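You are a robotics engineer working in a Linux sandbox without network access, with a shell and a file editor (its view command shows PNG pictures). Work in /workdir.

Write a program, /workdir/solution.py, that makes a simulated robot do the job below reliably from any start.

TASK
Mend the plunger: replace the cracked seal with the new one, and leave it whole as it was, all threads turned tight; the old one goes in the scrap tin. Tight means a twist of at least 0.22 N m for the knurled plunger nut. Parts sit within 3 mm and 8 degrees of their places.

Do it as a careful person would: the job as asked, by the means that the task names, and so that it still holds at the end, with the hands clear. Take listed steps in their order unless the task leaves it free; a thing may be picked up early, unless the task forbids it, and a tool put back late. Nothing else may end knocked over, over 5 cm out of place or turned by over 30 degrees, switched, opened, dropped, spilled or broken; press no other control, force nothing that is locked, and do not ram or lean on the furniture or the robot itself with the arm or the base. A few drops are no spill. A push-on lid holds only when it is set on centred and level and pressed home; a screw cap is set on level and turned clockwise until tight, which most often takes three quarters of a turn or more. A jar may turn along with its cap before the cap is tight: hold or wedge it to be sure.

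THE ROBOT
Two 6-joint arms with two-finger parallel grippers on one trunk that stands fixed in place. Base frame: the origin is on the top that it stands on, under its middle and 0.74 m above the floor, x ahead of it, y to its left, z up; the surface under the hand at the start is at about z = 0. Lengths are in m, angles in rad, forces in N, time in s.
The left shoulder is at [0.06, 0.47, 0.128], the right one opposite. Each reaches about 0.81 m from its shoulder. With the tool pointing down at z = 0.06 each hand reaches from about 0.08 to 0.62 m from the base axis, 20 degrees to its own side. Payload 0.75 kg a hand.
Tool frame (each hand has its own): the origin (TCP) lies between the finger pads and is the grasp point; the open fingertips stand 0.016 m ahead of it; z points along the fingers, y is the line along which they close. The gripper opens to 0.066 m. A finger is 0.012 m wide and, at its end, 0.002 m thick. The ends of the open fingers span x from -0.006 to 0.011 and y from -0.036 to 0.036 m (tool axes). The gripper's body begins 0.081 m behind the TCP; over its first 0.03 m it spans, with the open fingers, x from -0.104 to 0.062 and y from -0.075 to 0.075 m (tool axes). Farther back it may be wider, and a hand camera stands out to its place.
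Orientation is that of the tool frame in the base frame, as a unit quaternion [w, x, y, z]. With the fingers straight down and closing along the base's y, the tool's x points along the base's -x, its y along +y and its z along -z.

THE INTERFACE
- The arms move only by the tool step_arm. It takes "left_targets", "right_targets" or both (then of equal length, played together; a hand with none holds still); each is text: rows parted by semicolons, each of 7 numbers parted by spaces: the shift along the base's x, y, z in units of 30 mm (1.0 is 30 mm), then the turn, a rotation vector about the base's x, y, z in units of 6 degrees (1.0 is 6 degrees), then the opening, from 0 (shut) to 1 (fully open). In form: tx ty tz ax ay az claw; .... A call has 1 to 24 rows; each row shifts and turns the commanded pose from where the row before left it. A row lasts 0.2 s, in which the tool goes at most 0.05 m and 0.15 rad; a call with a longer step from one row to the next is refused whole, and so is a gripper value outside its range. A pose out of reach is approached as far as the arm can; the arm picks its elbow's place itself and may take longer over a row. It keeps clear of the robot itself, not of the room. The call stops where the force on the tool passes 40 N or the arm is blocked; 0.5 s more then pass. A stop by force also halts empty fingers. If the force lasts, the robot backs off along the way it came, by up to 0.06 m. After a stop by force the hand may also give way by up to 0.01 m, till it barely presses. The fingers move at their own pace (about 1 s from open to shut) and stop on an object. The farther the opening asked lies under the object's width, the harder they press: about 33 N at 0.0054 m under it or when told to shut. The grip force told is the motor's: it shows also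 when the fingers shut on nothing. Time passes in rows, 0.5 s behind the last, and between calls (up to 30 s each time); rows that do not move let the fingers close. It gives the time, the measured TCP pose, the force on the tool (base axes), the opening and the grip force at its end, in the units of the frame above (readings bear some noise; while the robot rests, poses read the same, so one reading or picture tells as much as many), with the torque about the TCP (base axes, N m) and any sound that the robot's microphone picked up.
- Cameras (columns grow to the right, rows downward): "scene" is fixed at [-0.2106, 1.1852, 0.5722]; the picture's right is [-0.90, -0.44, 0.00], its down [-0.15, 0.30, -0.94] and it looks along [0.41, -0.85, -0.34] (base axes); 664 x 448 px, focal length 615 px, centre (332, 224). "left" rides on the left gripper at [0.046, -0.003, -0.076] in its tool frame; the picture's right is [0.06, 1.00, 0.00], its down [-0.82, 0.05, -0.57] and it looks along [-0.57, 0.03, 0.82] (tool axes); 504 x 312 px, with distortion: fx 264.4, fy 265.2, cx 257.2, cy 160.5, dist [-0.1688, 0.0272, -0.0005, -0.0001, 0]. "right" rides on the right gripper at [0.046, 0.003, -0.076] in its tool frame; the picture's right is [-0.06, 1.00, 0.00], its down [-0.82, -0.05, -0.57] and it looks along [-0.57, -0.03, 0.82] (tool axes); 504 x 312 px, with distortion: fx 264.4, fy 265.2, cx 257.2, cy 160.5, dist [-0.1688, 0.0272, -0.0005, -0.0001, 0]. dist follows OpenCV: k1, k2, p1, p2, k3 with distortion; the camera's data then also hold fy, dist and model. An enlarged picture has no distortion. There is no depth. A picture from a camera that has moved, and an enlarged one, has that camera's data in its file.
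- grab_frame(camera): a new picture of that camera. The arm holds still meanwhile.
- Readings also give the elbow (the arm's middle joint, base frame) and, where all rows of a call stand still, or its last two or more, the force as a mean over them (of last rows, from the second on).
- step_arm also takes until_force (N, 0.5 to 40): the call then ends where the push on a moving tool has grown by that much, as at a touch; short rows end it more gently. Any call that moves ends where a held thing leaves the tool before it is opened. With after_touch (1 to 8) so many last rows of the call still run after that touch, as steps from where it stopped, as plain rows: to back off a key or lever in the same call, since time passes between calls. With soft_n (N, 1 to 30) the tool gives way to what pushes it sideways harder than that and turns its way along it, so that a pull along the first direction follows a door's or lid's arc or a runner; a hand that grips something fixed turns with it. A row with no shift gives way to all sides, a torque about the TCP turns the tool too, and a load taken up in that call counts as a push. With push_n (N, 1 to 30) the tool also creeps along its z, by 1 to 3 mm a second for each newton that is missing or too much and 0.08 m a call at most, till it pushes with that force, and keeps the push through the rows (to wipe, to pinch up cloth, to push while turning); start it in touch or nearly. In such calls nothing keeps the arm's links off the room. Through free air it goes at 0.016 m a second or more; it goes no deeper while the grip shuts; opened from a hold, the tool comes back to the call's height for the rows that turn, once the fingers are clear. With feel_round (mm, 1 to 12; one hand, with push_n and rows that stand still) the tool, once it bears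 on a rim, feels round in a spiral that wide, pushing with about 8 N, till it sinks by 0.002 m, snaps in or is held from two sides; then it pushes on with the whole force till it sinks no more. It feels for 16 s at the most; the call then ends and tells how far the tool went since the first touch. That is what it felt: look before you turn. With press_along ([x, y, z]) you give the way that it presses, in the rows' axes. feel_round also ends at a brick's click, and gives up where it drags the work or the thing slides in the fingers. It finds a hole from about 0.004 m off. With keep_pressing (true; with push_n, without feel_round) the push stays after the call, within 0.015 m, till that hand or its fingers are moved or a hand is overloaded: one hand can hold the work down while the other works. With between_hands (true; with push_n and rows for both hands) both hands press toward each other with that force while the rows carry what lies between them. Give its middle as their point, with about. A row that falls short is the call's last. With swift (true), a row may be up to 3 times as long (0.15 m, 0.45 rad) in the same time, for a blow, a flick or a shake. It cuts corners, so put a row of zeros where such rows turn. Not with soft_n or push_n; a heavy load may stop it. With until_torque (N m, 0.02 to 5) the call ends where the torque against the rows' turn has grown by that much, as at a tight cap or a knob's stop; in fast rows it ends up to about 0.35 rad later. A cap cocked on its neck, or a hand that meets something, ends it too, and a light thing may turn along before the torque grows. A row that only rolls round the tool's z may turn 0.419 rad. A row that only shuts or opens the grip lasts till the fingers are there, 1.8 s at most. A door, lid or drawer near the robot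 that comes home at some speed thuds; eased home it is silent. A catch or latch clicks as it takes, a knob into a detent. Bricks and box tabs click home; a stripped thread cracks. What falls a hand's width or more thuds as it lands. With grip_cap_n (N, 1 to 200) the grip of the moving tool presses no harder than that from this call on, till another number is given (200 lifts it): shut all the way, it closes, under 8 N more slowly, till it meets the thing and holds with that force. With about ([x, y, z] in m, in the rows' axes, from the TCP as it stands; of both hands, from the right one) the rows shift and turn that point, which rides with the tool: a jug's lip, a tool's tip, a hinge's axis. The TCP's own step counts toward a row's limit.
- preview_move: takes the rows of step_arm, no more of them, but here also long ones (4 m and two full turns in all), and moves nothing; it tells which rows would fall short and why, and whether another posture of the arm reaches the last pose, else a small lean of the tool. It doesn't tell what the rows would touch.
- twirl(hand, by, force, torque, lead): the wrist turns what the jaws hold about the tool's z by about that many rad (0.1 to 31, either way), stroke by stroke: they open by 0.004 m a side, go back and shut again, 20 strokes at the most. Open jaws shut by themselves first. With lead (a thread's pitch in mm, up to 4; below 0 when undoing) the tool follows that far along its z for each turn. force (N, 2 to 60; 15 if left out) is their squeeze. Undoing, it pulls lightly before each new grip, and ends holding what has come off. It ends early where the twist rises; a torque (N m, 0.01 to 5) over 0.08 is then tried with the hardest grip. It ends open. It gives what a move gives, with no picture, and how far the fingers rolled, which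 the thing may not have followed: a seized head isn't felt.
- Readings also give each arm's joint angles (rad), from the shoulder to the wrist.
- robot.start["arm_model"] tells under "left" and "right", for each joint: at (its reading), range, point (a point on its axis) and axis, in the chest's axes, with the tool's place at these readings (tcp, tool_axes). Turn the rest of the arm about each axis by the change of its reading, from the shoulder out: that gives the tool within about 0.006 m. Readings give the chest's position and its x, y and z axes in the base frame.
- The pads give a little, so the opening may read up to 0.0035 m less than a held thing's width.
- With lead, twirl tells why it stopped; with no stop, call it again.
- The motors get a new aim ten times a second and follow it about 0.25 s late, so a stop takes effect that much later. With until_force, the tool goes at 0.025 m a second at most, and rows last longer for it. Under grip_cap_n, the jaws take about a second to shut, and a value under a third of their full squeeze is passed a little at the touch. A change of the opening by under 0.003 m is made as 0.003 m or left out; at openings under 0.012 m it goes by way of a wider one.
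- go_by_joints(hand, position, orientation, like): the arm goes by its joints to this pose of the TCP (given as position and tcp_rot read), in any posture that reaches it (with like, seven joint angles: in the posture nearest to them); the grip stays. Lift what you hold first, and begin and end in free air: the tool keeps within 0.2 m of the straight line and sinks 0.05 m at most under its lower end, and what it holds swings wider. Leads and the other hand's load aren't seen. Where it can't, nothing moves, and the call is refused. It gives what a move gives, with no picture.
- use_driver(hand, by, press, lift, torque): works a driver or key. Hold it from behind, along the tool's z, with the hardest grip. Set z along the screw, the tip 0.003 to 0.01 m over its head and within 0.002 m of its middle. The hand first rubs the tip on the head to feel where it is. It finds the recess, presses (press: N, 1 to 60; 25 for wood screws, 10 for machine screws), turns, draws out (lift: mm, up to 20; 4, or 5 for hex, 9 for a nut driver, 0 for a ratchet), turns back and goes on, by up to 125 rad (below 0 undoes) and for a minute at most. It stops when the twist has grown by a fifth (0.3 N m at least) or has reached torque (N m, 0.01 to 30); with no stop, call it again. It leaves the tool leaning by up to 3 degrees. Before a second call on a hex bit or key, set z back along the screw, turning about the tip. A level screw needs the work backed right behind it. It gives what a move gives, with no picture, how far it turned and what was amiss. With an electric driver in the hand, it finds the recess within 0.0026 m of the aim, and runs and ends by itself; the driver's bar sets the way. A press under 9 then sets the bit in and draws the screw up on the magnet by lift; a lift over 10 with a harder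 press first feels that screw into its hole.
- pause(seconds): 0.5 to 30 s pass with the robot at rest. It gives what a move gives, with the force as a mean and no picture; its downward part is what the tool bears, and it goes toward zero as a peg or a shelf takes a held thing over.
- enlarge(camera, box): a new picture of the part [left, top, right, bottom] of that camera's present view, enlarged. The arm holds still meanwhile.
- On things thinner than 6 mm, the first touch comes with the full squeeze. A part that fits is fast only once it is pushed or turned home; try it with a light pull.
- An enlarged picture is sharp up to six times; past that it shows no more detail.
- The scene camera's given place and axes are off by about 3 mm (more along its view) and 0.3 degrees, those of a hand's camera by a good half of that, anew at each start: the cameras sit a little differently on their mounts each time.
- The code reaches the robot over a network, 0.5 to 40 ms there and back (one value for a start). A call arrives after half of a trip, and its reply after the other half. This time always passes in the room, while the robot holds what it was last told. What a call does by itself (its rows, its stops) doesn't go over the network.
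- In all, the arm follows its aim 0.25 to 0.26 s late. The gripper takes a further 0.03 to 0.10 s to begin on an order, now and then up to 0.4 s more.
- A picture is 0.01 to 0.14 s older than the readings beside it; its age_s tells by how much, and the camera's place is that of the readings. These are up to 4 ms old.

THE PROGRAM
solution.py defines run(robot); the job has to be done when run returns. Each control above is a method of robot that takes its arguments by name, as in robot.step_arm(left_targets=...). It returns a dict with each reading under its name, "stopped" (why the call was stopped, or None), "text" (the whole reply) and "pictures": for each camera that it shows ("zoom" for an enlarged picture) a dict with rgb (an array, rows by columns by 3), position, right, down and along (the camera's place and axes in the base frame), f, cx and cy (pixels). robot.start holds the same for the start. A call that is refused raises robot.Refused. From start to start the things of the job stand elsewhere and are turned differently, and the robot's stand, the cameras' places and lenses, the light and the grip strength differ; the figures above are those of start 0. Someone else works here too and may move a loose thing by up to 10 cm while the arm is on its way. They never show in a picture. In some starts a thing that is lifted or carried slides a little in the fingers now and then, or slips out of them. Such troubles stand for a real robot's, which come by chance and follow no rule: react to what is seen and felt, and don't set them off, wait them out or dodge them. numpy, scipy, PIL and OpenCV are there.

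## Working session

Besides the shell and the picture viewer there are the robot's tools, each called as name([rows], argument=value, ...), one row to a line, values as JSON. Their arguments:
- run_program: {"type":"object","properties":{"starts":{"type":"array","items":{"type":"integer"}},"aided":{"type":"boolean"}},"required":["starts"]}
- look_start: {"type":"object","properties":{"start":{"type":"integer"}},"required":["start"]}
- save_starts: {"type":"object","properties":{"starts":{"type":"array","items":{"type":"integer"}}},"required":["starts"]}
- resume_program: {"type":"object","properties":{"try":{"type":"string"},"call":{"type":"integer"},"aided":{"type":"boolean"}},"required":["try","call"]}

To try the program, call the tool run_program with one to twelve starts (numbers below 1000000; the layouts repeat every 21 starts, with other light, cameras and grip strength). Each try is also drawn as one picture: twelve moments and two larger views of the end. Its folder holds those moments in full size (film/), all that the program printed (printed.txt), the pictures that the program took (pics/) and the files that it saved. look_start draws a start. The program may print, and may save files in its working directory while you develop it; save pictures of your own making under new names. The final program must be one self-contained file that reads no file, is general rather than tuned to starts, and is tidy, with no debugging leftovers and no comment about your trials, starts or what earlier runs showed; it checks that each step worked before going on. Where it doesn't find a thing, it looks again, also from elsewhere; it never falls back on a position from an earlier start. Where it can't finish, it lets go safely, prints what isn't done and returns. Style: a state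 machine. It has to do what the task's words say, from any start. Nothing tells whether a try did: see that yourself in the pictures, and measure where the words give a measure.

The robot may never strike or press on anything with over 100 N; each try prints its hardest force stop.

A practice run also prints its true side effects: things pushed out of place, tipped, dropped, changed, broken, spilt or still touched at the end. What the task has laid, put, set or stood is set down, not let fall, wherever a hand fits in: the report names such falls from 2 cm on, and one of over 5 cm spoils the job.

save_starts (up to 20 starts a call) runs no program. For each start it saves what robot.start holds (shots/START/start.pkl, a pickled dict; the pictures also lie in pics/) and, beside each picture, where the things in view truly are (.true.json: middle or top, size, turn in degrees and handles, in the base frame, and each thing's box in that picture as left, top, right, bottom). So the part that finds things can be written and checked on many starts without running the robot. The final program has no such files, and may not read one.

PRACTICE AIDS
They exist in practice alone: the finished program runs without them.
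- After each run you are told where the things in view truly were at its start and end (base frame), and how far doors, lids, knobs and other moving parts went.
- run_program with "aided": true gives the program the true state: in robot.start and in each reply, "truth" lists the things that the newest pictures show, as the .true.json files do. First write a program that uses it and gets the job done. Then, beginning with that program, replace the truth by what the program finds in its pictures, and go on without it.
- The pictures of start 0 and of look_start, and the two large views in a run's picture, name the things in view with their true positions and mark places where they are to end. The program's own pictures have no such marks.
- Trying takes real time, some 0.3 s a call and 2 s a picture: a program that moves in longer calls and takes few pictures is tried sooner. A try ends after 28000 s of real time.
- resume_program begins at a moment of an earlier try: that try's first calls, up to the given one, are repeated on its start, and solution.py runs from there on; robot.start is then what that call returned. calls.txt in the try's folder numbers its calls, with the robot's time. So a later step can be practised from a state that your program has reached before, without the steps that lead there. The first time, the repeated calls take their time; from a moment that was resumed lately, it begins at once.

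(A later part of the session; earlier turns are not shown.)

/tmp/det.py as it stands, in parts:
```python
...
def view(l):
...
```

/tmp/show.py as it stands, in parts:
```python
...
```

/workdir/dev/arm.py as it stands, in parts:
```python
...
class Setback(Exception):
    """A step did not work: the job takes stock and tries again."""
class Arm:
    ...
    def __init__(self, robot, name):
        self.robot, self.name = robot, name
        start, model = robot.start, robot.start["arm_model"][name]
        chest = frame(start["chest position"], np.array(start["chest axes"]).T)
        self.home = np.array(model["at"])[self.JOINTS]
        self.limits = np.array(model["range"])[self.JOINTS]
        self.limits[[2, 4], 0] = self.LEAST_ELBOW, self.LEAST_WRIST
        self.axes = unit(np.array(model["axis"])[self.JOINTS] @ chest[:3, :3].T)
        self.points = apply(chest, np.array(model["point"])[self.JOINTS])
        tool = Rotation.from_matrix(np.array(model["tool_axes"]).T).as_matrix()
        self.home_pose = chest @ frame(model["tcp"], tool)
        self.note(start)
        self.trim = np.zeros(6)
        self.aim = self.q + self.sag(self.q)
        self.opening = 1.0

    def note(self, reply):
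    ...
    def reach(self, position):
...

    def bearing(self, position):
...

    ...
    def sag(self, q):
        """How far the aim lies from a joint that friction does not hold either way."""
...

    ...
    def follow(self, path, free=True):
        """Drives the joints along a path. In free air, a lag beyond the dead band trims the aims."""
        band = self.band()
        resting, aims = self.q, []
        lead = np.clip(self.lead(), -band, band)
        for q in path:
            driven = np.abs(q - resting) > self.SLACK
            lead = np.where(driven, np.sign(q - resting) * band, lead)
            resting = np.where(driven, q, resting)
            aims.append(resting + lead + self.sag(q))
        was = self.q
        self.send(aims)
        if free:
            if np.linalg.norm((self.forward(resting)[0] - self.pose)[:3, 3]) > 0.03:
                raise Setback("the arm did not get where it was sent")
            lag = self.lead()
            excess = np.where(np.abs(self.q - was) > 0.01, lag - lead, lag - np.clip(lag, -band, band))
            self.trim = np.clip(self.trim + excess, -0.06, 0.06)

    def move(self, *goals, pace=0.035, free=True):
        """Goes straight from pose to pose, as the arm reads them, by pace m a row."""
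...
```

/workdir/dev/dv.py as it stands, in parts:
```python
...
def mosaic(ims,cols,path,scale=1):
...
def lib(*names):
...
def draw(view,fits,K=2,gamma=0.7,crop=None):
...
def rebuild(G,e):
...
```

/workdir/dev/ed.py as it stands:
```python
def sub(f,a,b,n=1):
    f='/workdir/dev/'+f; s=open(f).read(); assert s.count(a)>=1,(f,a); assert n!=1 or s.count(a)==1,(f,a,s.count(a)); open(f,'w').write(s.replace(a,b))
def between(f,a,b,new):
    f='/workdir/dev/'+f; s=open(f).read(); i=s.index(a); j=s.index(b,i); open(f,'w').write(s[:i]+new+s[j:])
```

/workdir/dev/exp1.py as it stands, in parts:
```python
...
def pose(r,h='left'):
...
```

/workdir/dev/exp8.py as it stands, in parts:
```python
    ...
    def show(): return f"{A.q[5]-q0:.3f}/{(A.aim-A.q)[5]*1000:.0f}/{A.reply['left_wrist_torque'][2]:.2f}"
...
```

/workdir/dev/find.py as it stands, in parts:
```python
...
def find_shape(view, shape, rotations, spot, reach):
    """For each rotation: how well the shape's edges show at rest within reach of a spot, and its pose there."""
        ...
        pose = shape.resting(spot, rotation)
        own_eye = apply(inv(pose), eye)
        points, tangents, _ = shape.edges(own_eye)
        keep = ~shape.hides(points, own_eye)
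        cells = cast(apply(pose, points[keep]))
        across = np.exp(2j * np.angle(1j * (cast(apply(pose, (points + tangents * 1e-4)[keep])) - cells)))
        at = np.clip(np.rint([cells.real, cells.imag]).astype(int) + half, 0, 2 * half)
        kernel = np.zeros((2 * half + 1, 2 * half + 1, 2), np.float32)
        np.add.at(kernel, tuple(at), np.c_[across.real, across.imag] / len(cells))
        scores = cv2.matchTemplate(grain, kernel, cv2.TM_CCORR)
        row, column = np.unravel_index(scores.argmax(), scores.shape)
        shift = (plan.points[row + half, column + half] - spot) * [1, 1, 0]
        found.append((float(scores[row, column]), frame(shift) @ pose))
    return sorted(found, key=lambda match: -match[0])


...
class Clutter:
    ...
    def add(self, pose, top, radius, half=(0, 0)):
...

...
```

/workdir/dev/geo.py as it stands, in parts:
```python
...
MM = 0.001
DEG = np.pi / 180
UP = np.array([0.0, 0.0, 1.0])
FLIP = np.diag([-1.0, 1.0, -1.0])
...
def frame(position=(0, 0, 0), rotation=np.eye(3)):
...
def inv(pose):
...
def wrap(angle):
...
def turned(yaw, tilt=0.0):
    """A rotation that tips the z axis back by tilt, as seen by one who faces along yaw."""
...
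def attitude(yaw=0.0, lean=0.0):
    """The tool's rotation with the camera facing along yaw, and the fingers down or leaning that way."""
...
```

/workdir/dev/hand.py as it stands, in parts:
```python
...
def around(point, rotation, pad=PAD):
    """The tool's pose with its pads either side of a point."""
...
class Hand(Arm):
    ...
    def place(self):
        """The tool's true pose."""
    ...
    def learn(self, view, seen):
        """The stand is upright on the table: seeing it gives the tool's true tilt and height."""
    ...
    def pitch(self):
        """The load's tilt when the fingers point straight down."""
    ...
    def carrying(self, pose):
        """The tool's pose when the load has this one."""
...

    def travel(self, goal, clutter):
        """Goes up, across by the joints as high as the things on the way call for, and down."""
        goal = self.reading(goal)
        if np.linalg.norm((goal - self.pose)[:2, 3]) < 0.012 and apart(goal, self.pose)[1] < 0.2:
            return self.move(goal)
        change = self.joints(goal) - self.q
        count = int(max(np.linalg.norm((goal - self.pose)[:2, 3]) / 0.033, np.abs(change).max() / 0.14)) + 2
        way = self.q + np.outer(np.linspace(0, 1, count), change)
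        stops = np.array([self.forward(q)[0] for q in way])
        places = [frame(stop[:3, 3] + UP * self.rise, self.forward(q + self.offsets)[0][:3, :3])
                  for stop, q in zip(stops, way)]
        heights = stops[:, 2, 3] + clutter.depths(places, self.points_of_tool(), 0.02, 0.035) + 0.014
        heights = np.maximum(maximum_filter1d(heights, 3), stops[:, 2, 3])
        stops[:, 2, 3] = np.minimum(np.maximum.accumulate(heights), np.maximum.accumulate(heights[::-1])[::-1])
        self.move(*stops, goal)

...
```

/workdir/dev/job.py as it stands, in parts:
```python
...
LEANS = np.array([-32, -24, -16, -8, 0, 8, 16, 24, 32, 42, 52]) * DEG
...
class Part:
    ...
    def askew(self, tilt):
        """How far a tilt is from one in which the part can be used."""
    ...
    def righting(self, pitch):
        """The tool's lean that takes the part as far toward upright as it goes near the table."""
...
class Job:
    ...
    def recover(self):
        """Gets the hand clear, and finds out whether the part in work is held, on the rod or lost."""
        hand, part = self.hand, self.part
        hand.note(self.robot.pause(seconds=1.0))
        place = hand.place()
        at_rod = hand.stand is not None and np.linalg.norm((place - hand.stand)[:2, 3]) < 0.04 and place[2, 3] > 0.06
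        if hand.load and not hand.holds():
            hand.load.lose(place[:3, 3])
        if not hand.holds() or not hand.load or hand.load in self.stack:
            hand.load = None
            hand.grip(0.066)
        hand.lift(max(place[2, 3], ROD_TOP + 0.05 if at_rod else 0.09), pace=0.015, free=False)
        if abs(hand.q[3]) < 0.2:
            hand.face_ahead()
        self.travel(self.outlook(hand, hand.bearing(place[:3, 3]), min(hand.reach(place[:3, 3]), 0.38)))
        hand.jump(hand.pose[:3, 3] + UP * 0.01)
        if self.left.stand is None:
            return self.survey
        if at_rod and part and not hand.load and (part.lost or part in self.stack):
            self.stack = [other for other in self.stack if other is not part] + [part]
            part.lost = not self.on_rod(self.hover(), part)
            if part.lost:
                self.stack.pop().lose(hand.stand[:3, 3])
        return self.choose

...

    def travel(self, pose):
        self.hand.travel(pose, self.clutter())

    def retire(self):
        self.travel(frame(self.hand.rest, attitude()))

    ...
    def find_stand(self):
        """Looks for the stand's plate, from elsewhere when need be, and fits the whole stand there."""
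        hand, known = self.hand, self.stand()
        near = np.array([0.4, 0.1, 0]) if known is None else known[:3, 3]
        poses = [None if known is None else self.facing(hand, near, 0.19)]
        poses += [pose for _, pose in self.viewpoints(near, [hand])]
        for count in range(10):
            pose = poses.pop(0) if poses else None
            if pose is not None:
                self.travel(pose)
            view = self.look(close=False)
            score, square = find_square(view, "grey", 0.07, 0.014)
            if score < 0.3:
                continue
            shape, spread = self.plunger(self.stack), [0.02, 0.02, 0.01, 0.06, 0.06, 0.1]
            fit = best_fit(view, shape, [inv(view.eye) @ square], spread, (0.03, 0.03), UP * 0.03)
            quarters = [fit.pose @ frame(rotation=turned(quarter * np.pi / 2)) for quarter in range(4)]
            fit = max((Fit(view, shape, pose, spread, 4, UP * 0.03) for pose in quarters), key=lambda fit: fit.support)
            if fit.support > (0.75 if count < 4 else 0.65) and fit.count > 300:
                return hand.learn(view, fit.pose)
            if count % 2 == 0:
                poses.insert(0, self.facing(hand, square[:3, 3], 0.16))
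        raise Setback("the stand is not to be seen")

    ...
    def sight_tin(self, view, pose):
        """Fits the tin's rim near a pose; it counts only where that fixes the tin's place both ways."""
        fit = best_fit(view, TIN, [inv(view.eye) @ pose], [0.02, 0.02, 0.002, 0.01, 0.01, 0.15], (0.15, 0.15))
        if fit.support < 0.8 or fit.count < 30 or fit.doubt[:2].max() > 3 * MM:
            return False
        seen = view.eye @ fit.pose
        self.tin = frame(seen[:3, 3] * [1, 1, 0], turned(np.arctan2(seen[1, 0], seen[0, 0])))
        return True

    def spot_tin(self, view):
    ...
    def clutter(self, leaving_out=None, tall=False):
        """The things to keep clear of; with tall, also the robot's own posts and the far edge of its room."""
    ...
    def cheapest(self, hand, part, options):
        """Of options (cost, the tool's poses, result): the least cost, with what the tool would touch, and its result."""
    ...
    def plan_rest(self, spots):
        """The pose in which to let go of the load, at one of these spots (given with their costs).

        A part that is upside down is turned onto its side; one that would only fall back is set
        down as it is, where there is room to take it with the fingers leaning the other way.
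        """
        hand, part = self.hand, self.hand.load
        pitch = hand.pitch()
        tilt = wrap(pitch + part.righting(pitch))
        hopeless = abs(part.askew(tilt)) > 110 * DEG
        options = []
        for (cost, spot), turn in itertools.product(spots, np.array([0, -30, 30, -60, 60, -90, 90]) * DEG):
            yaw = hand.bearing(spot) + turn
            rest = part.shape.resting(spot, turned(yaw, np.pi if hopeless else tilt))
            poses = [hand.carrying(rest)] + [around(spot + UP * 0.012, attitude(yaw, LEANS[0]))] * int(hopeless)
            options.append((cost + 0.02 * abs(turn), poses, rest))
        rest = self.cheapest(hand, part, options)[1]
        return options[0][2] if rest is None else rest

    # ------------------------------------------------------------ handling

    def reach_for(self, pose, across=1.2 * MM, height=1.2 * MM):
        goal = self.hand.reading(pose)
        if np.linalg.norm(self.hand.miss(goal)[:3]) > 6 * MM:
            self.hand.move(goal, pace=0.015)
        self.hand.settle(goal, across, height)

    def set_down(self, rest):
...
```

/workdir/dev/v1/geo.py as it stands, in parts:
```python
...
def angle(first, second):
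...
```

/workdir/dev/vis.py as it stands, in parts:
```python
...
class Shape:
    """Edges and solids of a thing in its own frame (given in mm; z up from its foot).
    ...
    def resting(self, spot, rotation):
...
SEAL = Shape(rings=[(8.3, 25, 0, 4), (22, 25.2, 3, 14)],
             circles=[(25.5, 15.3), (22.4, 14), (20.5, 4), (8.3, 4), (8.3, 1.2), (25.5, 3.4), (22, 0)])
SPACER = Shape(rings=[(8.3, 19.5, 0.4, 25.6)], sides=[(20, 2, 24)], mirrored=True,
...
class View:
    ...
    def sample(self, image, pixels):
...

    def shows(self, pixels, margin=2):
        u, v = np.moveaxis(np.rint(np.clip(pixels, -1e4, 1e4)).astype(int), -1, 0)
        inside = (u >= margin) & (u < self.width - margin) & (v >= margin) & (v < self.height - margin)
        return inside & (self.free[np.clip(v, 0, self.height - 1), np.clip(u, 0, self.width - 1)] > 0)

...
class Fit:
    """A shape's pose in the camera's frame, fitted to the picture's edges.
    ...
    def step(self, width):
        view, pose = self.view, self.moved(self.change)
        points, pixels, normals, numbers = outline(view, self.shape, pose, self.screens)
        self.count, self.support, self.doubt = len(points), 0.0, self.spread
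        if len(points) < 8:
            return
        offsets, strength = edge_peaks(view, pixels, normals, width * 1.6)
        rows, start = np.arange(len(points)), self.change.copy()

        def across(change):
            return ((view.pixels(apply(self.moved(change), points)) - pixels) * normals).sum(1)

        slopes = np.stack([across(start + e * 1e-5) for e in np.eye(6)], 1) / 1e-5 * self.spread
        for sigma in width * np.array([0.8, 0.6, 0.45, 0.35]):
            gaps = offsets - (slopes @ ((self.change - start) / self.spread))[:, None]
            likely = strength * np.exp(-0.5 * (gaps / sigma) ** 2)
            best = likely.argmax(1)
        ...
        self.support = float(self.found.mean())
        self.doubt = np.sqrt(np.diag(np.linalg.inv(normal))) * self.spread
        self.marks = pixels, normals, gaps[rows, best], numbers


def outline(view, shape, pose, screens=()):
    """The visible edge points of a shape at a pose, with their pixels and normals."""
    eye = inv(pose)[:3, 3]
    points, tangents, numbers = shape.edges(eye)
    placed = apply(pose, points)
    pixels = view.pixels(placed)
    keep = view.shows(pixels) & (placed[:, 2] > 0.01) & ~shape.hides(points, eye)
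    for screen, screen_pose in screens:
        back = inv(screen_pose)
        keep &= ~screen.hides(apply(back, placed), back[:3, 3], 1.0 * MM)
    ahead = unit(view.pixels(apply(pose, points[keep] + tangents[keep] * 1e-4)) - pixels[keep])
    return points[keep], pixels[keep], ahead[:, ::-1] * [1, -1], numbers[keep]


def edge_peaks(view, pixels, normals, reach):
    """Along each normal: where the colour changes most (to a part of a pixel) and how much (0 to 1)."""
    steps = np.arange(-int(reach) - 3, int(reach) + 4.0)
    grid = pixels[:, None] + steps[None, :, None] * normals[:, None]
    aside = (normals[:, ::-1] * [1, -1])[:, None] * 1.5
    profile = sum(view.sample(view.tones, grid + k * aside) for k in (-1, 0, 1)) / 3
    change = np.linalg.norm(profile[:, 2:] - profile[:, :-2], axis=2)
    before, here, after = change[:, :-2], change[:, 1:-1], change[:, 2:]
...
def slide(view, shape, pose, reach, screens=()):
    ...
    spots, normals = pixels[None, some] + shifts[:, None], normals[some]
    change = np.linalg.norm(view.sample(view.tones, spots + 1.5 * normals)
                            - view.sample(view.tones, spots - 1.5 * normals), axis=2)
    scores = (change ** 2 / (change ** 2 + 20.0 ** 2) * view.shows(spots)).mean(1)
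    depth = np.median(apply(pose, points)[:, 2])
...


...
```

View /tmp/show.png

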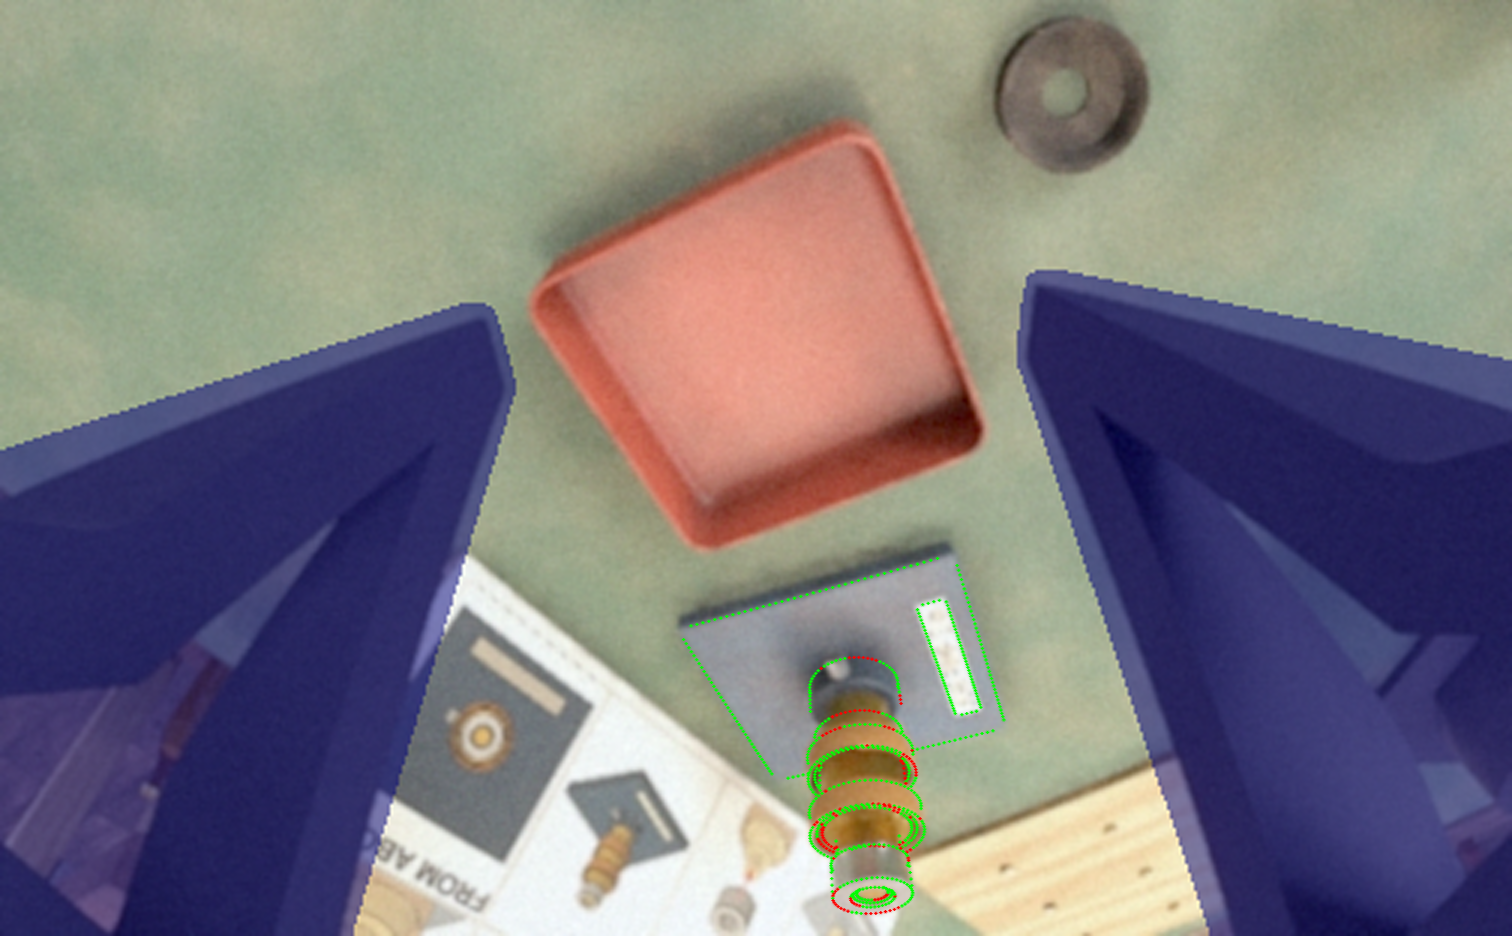

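```bash
cd /workdir; cat > /tmp/e1.py <<'E'
import sys; sys.path.insert(0,'/workdir/dev')
from ed import *
sub('arm.py','''> 0.03:
                raise Setback("the arm did not get''','''> 0.03:
                self.aim = self.q + self.sag(self.q)
                raise Setback("the arm did not get''')
sub('hand.py','def travel(self, goal, clutter):','def travel(self, goal, clutter, **options):')
sub('hand.py','return self.move(goal)','return self.move(goal, **options)')
sub('hand.py','self.move(*stops, goal)','self.move(*stops, goal, **options)')
sub('job.py','''    def travel(self, pose):
        self.hand.travel(pose, self.clutter())

    def retire(self):
        self.travel(frame(self.hand.rest, attitude()))''','''    def travel(self, pose, **options):
        self.hand.travel(pose, self.clutter(), **options)

    def retire(self):
        self.travel(frame(self.hand.rest, attitude()), free=False)''')
sub('job.py','min(hand.reach(place[:3, 3]), 0.38)))','min(hand.reach(place[:3, 3]), 0.38)), free=False)')
between('job.py','        pitch = hand.pitch()\n        tilt = wrap','    # ------------------------------------------------------------ handling','''        pitch = hand.pitch()
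        righted, flat = wrap(pitch + part.righting(pitch)), pitch - wrap(2 * pitch) / 2
        hopeless = abs(part.askew(righted)) > 110 * DEG
        options = []
        for (cost, spot), turn in itertools.product(spots, np.array([0, -30, 30, -60, 60, -90, 90]) * DEG):
            yaw = hand.bearing(spot) + turn
            next_grips = [around(spot + UP * 0.012, attitude(yaw, lean)) for lean in LEANS[[0, -1]]] * int(hopeless)
            for tilt, more, penalty in ((flat if hopeless else righted, next_grips, 0), (pitch, [], 1.5)):
                rest = part.shape.resting(spot, turned(yaw, tilt))
                options.append((cost + 0.02 * abs(turn) + penalty, [hand.carrying(rest)] + more, rest))
        rest = self.cheapest(hand, part, options)[1]
        if rest is None:
            raise Setback(f"there is no place within reach for the {part.name}")
        return rest

''')
sub('job.py','[0.02, 0.02, 0.002, 0.01, 0.01, 0.15], (0.15, 0.15))','[0.02, 0.02, 0.006, 0.02, 0.02, 0.15], (0.15, 0.15))')
sub('job.py','self.tin = frame(seen[:3, 3] * [1, 1, 0], turned(','self.tin = frame(seen[:3, 3], turned(')
sub('job.py','''                return hand.learn(view, fit.pose)
''','''                hand.learn(view, fit.pose)
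                self.spot_tin(view)
                return
''')
E
python3 /tmp/e1.py; . /tmp/p.sh; grep -n "nut" runs/014_start31/out.txt | grep "candidates\|locate" | cut -c1-200 | head -50
```

```text
54:[72 127s]    candidates nut ['[331.4 -83.2   1.2]t90/-156', '[288.3 266.3  -0.6]t89/-93'] er nut[310, 130, 17]t90/99.0
57:[79 146s]    locate nut False [331.4 -83.2   1.2] t90/-156 s0.47/120 er nut[310, 130, 17]t90/99.0
58:[84 163s]    locate nut False [288.3 266.3  -0.6] t89/-93 s0.41/163 er nut[310, 130, 17]t90/99.0
59:[86 165s]    candidates nut ['[315.4 124.7   0.8]t102/-161', '[327.7   3.5  14. ]t6/14'] er nut[310, 130, 17]t90/99.0
61:[88 172s]    locate nut False [315.4 124.7   0.8] t102/-161 s0.41/134 er nut[310, 130, 17]t90/99.0
62:[90 175s]    locate nut False [327.7   3.5  14. ] t6/14 s0.46/128 er nut[310, 130, 17]t90/99.0
63:[93 181s]    candidates nut ['[330.7 135.   -0.4]t97/-167', '[338.4 204.7  13.2]t88/-91'] er nut[310, 130, 17]t90/99.0
65:[95 186s]    locate nut True [325.9 163.8  18.5] t86/-178 s0.87/127 er nut[310, 130, 17]t90/99.0
67:[97 190s]    locate nut True [320.1 182.   24.7] t89/-178 s0.75/108 er nut[310, 130, 17]t90/99.0
69:[99 192s]    locate nut True [318.8 186.3  24.2] t90/-178 s0.70/118 er nut[310, 130, 17]t90/99.0
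73:[101 193s]    locate nut True [319.  176.5  17.7] t91/-178 s0.70/123 er nut[310, 130, 17]t90/99.0
80:[113 214s]    locate nut True [337.2 207.9  18.2] t109/-88 s0.70/111 er nut[310, 127, 16]t90/98.0
82:[115 219s]    locate nut True [341.  174.1  26.1] t90/-178 s0.70/125 er nut[310, 127, 16]t90/98.0
84:[117 224s]    locate nut True [340.5 210.7  19. ] t107/-86 s0.76/108 er nut[310, 127, 16]t90/98.0
86:[119 228s]    locate nut True [353.1 174.5  26.5] t94/-178 s0.71/125 er nut[310, 127, 16]t90/98.0
89:[121 231s]    candidates nut ['[410.5  99.   -0.6]t92/-142', '[461.7   3.4   2.3]t91/-139'] er nut[310, 127, 16]t90/98.0
91:[124 239s]    locate nut True [403.   84.   -1.8] t99/-88 s0.67/124 er nut[310, 127, 16]t90/98.0
93:[127 247s]    locate nut True [412.3  67.5 -11.3] t80/-87 s0.76/119 er nut[310, 127, 16]t90/98.0
95:[132 260s]    locate nut False [412.3  67.5 -11.3] t80/-87 s0.40/113 er nut[310, 127, 16]t90/98.0
97:[134 263s]    locate nut False [461.7   3.4   2.3] t91/-139 s0.29/126 er nut[310, 127, 16]t90/98.0
98:[138 273s]    candidates nut ['[313.7 125.2   1.9]t101/-160', '[334.2   5.8  -0.7]t95/-155'] er nut[310, 127, 16]t90/98.0
100:[140 280s]    locate nut False [313.7 125.2   1.9] t101/-160 s0.59/134 er nut[310, 127, 16]t90/98.0
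102:[142 282s]    locate nut False [334.2   5.8  -0.7] t95/-155 s0.50/133 er nut[310, 127, 16]t90/98.0
103:[144 288s]    candidates nut ['[329.8 136.2  -3.7]t98/-171', '[341.4 203.5   0.4]t88/-84'] er nut[310, 127, 16]t90/98.0
105:[147 296s]    locate nut True [336.4 177.4  -8.6] t89/-179 s0.63/132 er nut[310, 127, 16]t90/98.0
107:[149 298s]    locate nut True [346.2 147.4 -18.4] t90/-178 s0.85/108 er nut[310, 127, 16]t90/98.0
109:[151 299s]    locate nut True [347.7 132.  -21. ] t91/-178 s0.91/112 er nut[310, 127, 16]t90/98.0
111:[153 300s]    locate nut True [351.5 115.3 -25.5] t93/-178 s0.90/120 er nut[310, 127, 16]t90/98.0
114:[155 305s]    locate nut True [340.5 149.2 -12.4] t91/-177 s0.77/118 er nut[310, 127, 16]t90/98.0
116:[157 310s]    locate nut True [347.9 128.4 -22. ] t91/-178 s0.89/114 er nut[310, 127, 16]t90/98.0
118:[159 312s]    locate nut True [351.7 117.9 -23.6] t94/-178 s0.88/121 er nut[310, 127, 16]t90/98.0
122:[161 313s]    locate nut True [352.7 115.7 -22.6] t94/-178 s0.89/112 er nut[310, 127, 16]t90/98.0
129:[171 330s]    locate nut False [352.7 115.7 -22.6] t94/-178 s0.39/134 er nut[304, 120, 17]t90/111.0
131:[173 334s]    candidates nut ['[338.9 265.9  14. ]t90/-93', '[340.9 203.3  -0.9]t85/-90'] er nut[302, 119, 16]t90/115.0
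133:[175 339s]    locate nut False [338.9 265.9  14. ] t90/-93 s0.45/126 er nut[302, 119, 16]t90/115.0
135:[177 340s]    locate nut True [340.2 147.1 -13.8] t92/-177 s0.85/131 er nut[302, 119, 16]t90/115.0
137:[179 345s]    locate nut True [348.4 122.8 -23.4] t92/-178 s0.90/114 er nut[302, 119, 16]t90/115.0
139:[181 347s]    locate nut True [351.3 134.6 -26.7] t94/-178 s0.89/119 er nut[302, 119, 16]t90/115.0
141:[183 348s]    locate nut True [351.3 130.9 -25.5] t94/-178 s0.86/111 er nut[302, 119, 16]t90/115.0
145:[185 349s]    locate nut True [351.6 122.2 -22.9] t93/-177 s0.88/118 er nut[302, 119, 16]t90/115.0
152:[195 366s]    locate nut False [351.6 122.2 -22.9] t93/-177 s0.55/91 er nut[302, 119, 16]t90/115.0
154:[197 371s]    candidates nut ['[304.2 120.7  -0.7]t95/-155', '[338.1 204.9   5.4]t83/-90'] er nut[302, 119, 16]t90/115.0
156:[199 378s]    locate nut False [304.2 120.7  -0.7] t95/-155 s0.46/136 er nut[302, 119, 16]t90/115.0
158:[201 381s]    locate nut True [325.6 168.3  12. ] t86/-178 s0.82/125 er nut[302, 119, 16]t90/115.0
160:[203 386s]    locate nut True [319.6 185.7  11.3] t89/-177 s0.75/110 er nut[302, 119, 16]t90/115.0
162:[205 387s]    locate nut True [319.3 168.4  10.8] t90/-178 s0.73/113 er nut[302, 119, 16]t90/115.0
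164:[207 389s]    locate nut True [318.6 185.4   9.3] t91/-178 s0.66/119 er nut[302, 119, 16]t90/115.0
166:[210 396s]    candidates nut ['[341.7 202.8  -0.3]t86/-86', '[331.9 171.3   5.9]t101/-178'] er nut[302, 119, 16]t90/115.0
168:[213 404s]    locate nut True [335.3 192.2  -2.4] t92/-178 s0.77/118 er nut[302, 119, 16]t90/115.0
170:[215 405s]    locate nut True [318.3 190.9  -3.2] t84/-177 s0.70/118 er nut[302, 119, 16]t90/115.0
```

```bash
cd /workdir; python3 /tmp/show.py 014_start31 72 86 88 93 95 140 147 199
```

```text
(no output)
```

View /tmp/show.png

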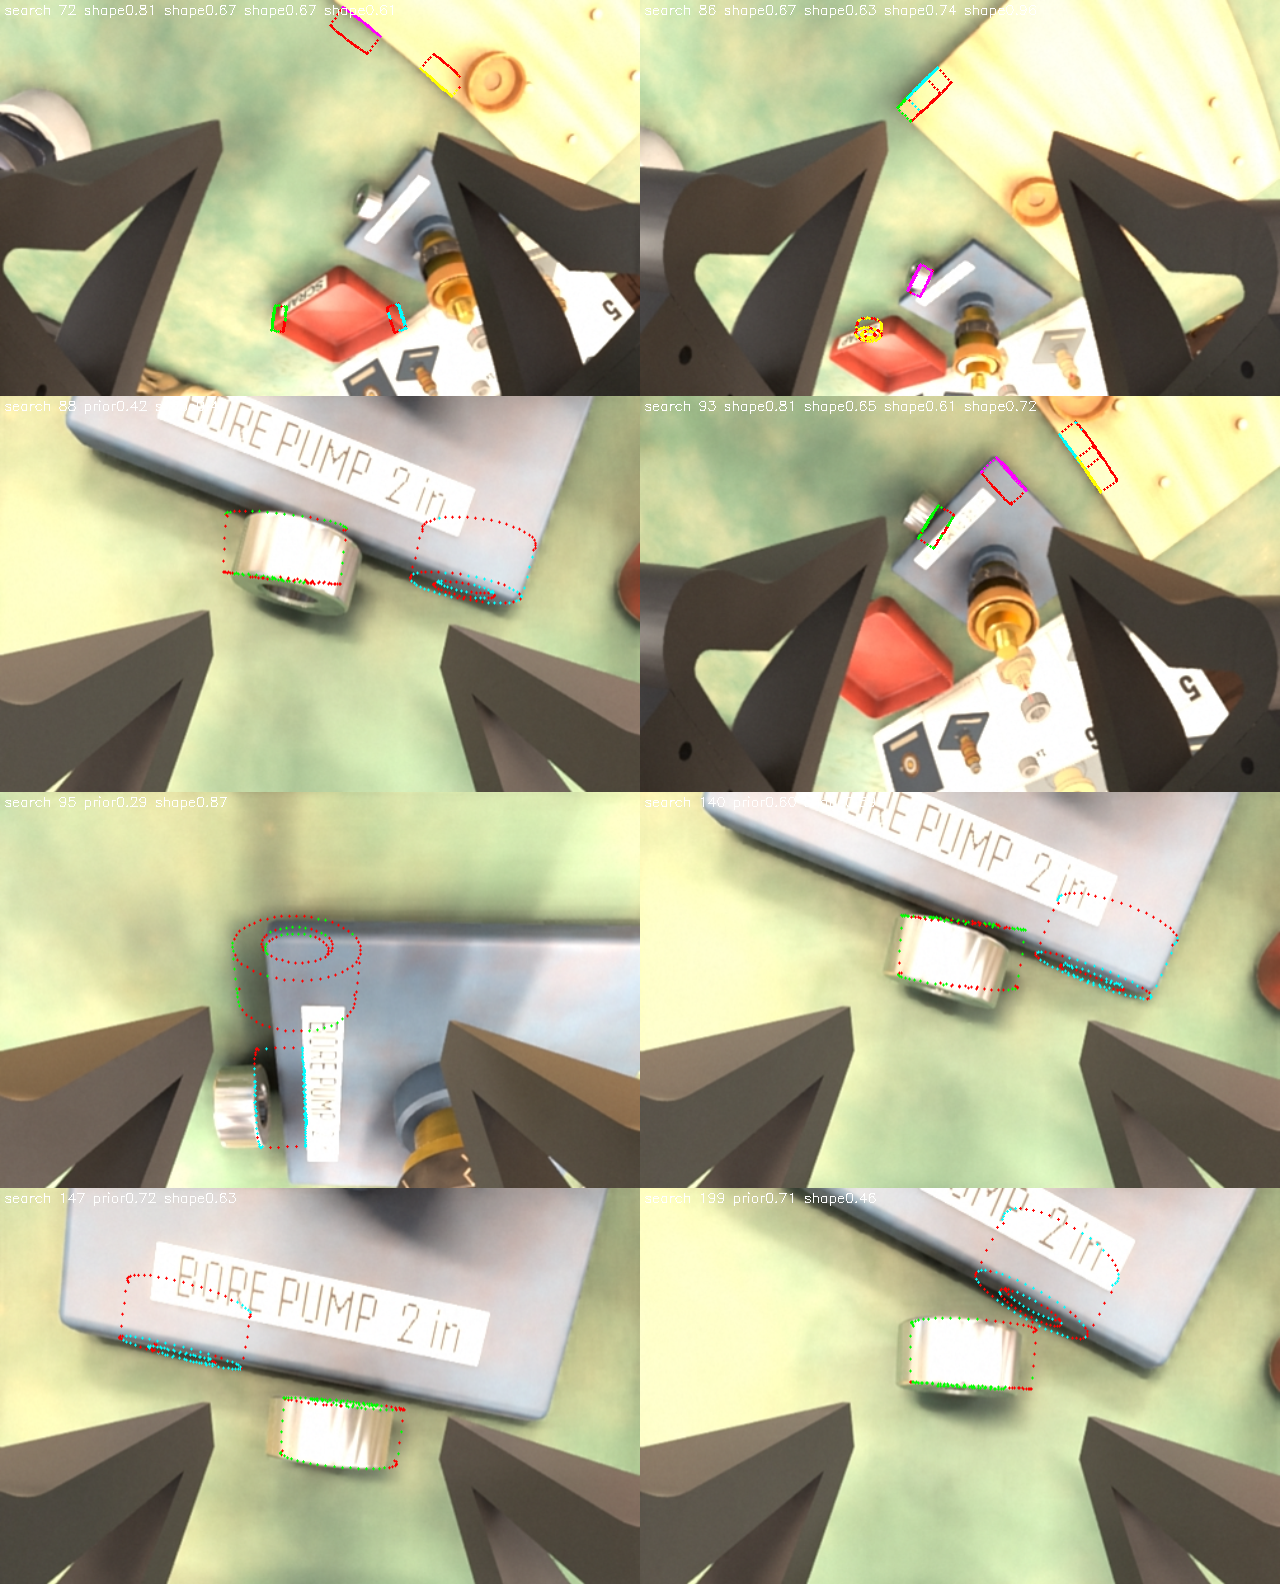

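```bash
cd /workdir; python3 /tmp/show.py 014_start41 $(grep "locate cracked" runs/014_start41/out.txt | grep t180 | awk '{print substr($1,2)}' | head -6 | tr '\n' ' ') $(grep "locate spacer" runs/014_start41/out.txt | grep t180 | awk '{print substr($1,2)}' | head -2 | tr '\n' ' '); python3 - <<'E'
import pickle,glob
for d in sorted(glob.glob('/workdir/runs/01[0-3]*')):
    try: L=pickle.load(open(d+'/log.pkl','rb'))
    except Exception as e: print(d,e); continue
    t=set()
    for e in L:
        for x in e.get('truth',[]):
            if x.get('tilt') and 'size' in x and x['size'][0]<0.06 and x['centre'][2]<0.04: t.add((x['name'],round(x['tilt']/10)*10))
    print(d,len(L),t, list(L[-1].keys()) if d.endswith('t0') else '')
E
```

```text
/workdir/runs/010_start10 12 set() 
/workdir/runs/010_start13 12 set() 
/workdir/runs/010_start15 12 set() 
/workdir/runs/010_start17 12 set() 
/workdir/runs/010_start20 12 set() 
/workdir/runs/010_start4 12 set() 
/workdir/runs/010_start7 12 set() 
/workdir/runs/010_start8 12 set() 
/workdir/runs/011_start13 2 set() 
/workdir/runs/011_start8 2 set() 
/workdir/runs/012_start12 76 {('cracked seal', 0), ('knurled plunger nut', 0), ('brass spacer', 0)} 
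/workdir/runs/012_start13 317 {('knurled plunger nut', 0), ('seal', 0), ('brass spacer', 0), ('brass follower', 0)} 
/workdir/runs/012_start7 72 {('seal', 0), ('knurled plunger nut', 0)} 
/workdir/runs/013_start0 71 {('cracked seal', 0), ('knurled plunger nut', 0), ('brass spacer', 0), ('brass follower', 0)} ['tag', 'fits', 'pic', 'pose', 'place', 'gap', 'mount', 'truth', 'hand', 'hold', 'load', 'stand', 'q']
/workdir/runs/013_start1 77 {('knurled plunger nut', 0), ('seal', 0), ('cracked seal', 0), ('brass follower', 0)} 
/workdir/runs/013_start13 72 {('seal', 0), ('brass spacer', 0), ('brass follower', 0)} 
/workdir/runs/013_start2 68 {('knurled plunger nut', 0), ('brass follower', 0), ('cracked seal', 0), ('seal', 0), ('brass spacer', 0)} 
/workdir/runs/013_start3 80 {('cracked seal', 0), ('seal', 0), ('brass spacer', 0), ('knurled plunger nut', 0)} 
/workdir/runs/013_start4 269 {('knurled plunger nut', 180), ('brass follower', 0)} 
/workdir/runs/013_start5 84 {('knurled plunger nut', 0), ('brass follower', 0), ('seal', 0), ('brass spacer', 0), ('brass spacer', 180)} 
/workdir/runs/013_start6 75 {('knurled plunger nut', 0), ('brass follower', 0), ('cracked seal', 0), ('seal', 0), ('brass spacer', 0)} 
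/workdir/runs/013_start8 70 {('cracked seal', 0), ('knurled plunger nut', 0), ('brass spacer', 0), ('brass follower', 0)} 
/workdir/runs/013_start9 75 {('seal', 0)} 
```

View /tmp/show.png

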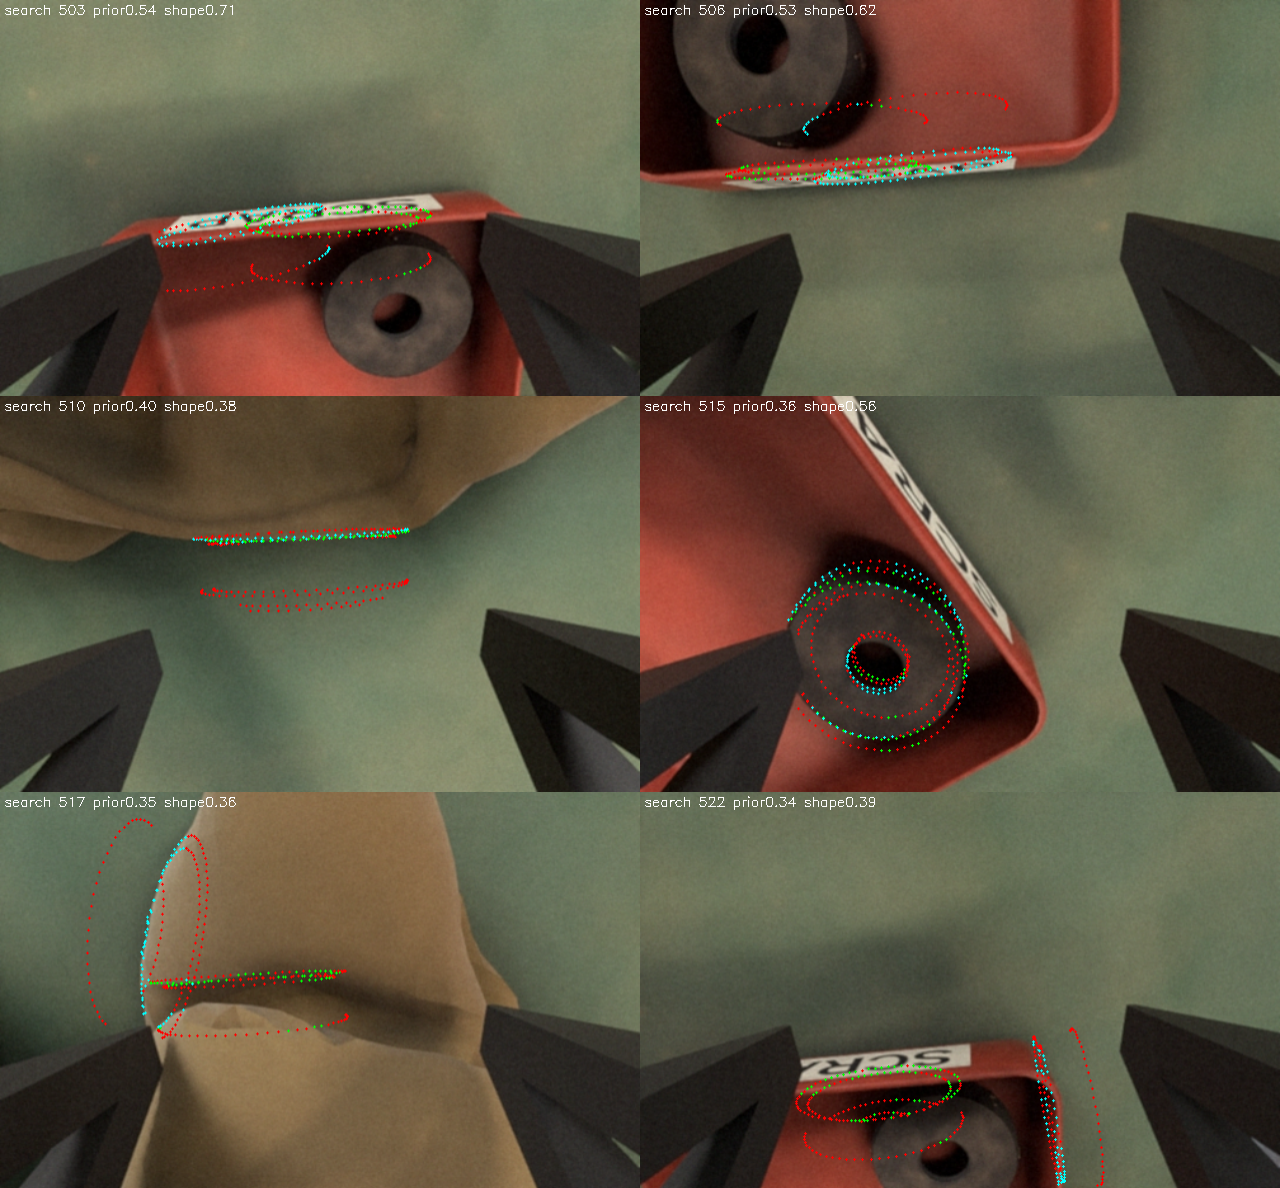

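```bash
cd /workdir; cat > /tmp/t3.py <<'E'
import sys,time,glob; sys.path.insert(0,'/workdir/dev')
from dv import *
G=lib('geo','vis','find','arm','hand','job'); globals().update(G)
L=pickle.load(open(f'/workdir/runs/014_start41/log.pkl','rb'))
ims=[]
for e in L:
    if e['tag'] in('search 503','search 515','search 506'):
        v=rebuild(G,e); t=[t for t in e['truth'] if t['name']=='cracked seal'][0]; c=np.array(t['centre']); print(t)
        for r in (24,24.5,25):
            S=Shape(rings=[(8.3, 25, 0, 4), (22, 25.2, 3, 14)],circles=[(25.5,15.3),(r,0),(8.1,0)])
            m=find_shape(v,S,[FLIP],np.r_[c[:2],0.004],0.03)[0]
            f=Fit(v,S,inv(v.eye)@m[1],[4*MM]*3+[.03,.03,1e-5],15,UP*0.008)
            print(e['tag'],r,f.support,S.spot(v.eye@f.pose)*1000,[(k,round(f.found[f.marks[3]==k].mean(),2),round(np.median(f.marks[2][f.marks[3]==k]),2)) for k in set(f.marks[3])])
            if r==24.5:
                u=f.marks[0].mean(0).astype(int); im=draw(v,[f],3,0.6); 
                ims.append(im[max(0,u[1]*3-330):u[1]*3+330,max(0,u[0]*3-330):u[0]*3+330])
print(v.rgb.shape,v.focal)
mosaic(ims,3,'/tmp/show.png')
E
python3 /tmp/t3.py
```

```text
{'name': 'cracked seal', 'centre': [0.309, 0.039, 0.012], 'size': [0.051, 0.051, 0.016], 'yaw': 87.0, 'tilt': 180, 'foot_top_z': [0.004, 0.02]}
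search 503 24 0.753968253968254 [306.08  42.21  11.49] [(np.int64(0), np.float64(0.57), np.float64(-0.61)), (np.int64(1), np.float64(0.86), np.float64(0.29)), (np.int64(2), np.float64(0.72), np.float64(-0.43))]
search 503 24.5 0.8359375 [306.83  42.34  10.16] [(np.int64(0), np.float64(0.68), np.float64(-0.18)), (np.int64(1), np.float64(0.94), np.float64(-0.01)), (np.int64(2), np.float64(0.78), np.float64(-0.08))]
search 503 25 0.8538461538461538 [307.71  42.54   8.03] [(np.int64(0), np.float64(0.62), np.float64(0.15)), (np.int64(1), np.float64(1.0), np.float64(-0.1)), (np.int64(2), np.float64(0.78), np.float64(0.1))]
{'name': 'cracked seal', 'centre': [0.309, 0.039, 0.012], 'size': [0.051, 0.051, 0.016], 'yaw': 87.0, 'tilt': 180, 'foot_top_z': [0.004, 0.02]}
search 506 24 0.8932038834951457 [302.87  43.81   8.08] [(np.int64(0), np.float64(0.67), np.float64(-0.54)), (np.int64(1), np.float64(1.0), np.float64(0.47)), (np.int64(2), np.float64(0.97), np.float64(-0.14))]
search 506 24.5 0.912621359223301 [303.43  44.18   6.75] [(np.int64(0), np.float64(0.73), np.float64(-0.06)), (np.int64(1), np.float64(1.0), np.float64(0.01)), (np.int64(2), np.float64(0.97), np.float64(0.18))]
search 506 25 0.9223300970873787 [304.03  44.55   4.98] [(np.int64(0), np.float64(0.77), np.float64(0.44)), (np.int64(1), np.float64(1.0), np.float64(-0.32)), (np.int64(2), np.float64(0.97), np.float64(0.66))]
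{'name': 'cracked seal', 'centre': [0.309, 0.039, 0.012], 'size': [0.051, 0.051, 0.016], 'yaw': 87.0, 'tilt': 180, 'foot_top_z': [0.004, 0.02]}
search 515 24 0.8362068965517241 [308.33  42.22  10.88] [(np.int64(0), np.float64(0.67), np.float64(-0.56)), (np.int64(1), np.float64(0.89), np.float64(0.42)), (np.int64(2), np.float64(0.91), np.float64(-0.26))]
search 515 24.5 0.864406779661017 [308.87  42.47  10.09] [(np.int64(0), np.float64(0.68), np.float64(-0.22)), (np.int64(1), np.float64(0.95), np.float64(0.17)), (np.int64(2), np.float64(0.91), np.float64(0.13))]
search 515 25 0.865546218487395 [309.43  42.78   8.79] [(np.int64(0), np.float64(0.71), np.float64(0.24)), (np.int64(1), np.float64(0.93), np.float64(-0.05)), (np.int64(2), np.float64(0.91), np.float64(0.43))]
(313, 504, 3) [371.9 371.9]
```

View /tmp/show.png

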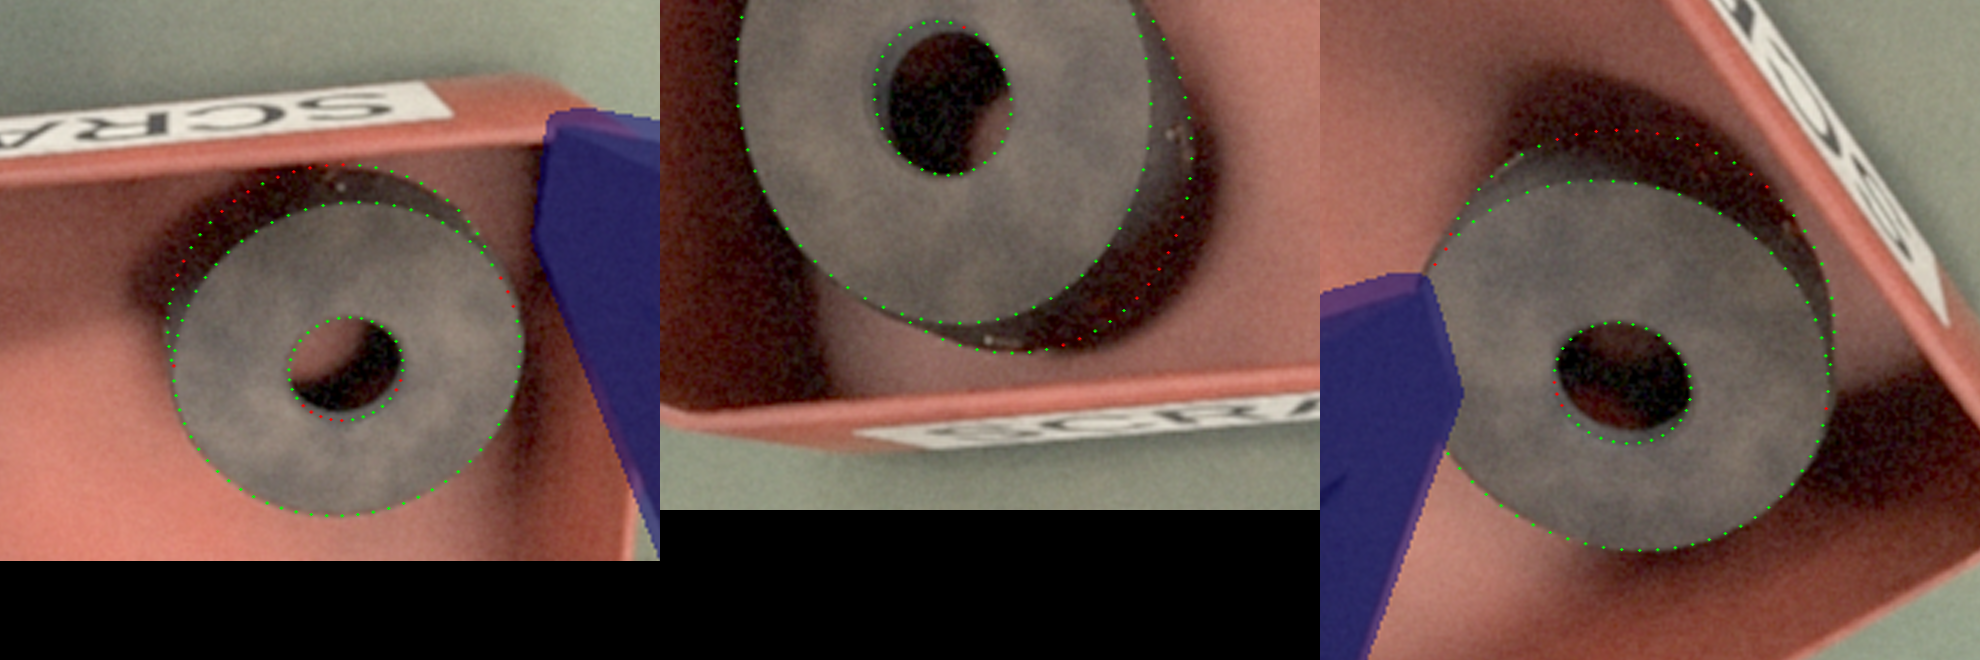

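```bash
cd /workdir; cat > /tmp/e2.py <<'E'
import sys; sys.path.insert(0,'/workdir/dev')
from ed import *
sub('vis.py','(8.3, 4), (8.3, 1.2), (25.5, 3.4), (22, 0)])','(8.3, 4), (8.2, 0.3), (24.7, 0)])')
sub('vis.py','''        self.marks = pixels, normals, gaps[rows, best], numbers
''','''        self.marks = pixels, normals, gaps[rows, best], numbers
        self.edges = pixels + offsets[rows, best, None] * normals, normals

    def merit(self):
        """How surely a small thing shows (0 to 1): its edges run as the picture's do, on all its sides."""
        if self.count < 30:
            return 0.0
        pixels, normals = self.edges
        aside = normals[:, ::-1] * [1, -1]
        across, along = (sum(self.view.contrast(pixels + k * aside, way) ** 2 for k in (-2, 0, 2))
                         for way in (normals, aside))
        agrees = self.found & (across > 3 * along)
        spots = pixels @ [1, 1j]
        weights = shares(spots, 2 * MM * self.view.focal[0] / self.pose[2, 3])
        sides = np.cos(np.angle(spots - weights @ spots)[:, None] - np.arange(8) * np.pi / 4) > 0.7
        self.parts = weights @ agrees, ((weights * agrees) @ sides / (weights @ sides + 0.02))
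        return 0.6 * self.parts[0] + 0.4 * np.sort(self.parts[1])[:3].mean()


def shares(spots, size):
    """Weights, in all 1, by which points (complex numbers) that crowd together count as one edge."""
    weights = 1 / np.exp(-0.5 * (np.abs(spots[:, None] - spots) / size) ** 2).sum(1)
    return weights / weights.sum()
''')
sub('vis.py','''    def shows(self''','''    def contrast(self, pixels, directions):
        ahead, behind = (self.sample(self.tones, pixels + step * directions) for step in (1.5, -1.5))
        return np.linalg.norm(ahead - behind, axis=-1)

    def shows(self''')
between('vis.py','''    change = np.linalg.norm(view.sample(view.tones, spots + 1.5''','''    scores = (change''','''    change = view.contrast(spots, normals)
''')
sub('find.py','np.c_[across.real, across.imag] / len(cells))','np.c_[across.real, across.imag] * shares(cells, 1.6)[:, None])')
E
python3 /tmp/e2.py
cat > /tmp/mk.py <<'E'
# dataset of close/wide pictures with loose parts
import sys,glob; sys.path.insert(0,'/workdir/dev')
from dv import *
out=[]
for d in sorted(sum((glob.glob('/workdir/runs/'+a+'*') for a in sys.argv[2:]),[])):
    L=pickle.load(open(d+'/log.pkl','rb')); last=None
    for e in L:
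        if 'pic' not in e or e['load']: continue
        who=[f['who'] for f in e['fits']]
        if not('prior' in e or 'cands' in e or 'confirm' in who): continue
        e={k:v for k,v in e.items() if k!='fits'}; e['run']=d.split('/')[-1]; out.append(e)
print(len(out)); pickle.dump(out,open(sys.argv[1],'wb'))
E
python3 /tmp/mk.py /tmp/ds.pkl 014 013; ls -la /tmp/ds.pkl
```

```text
496
-rw-r--r-- 1 agent agent 98504193 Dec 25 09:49 /tmp/ds.pkl
```

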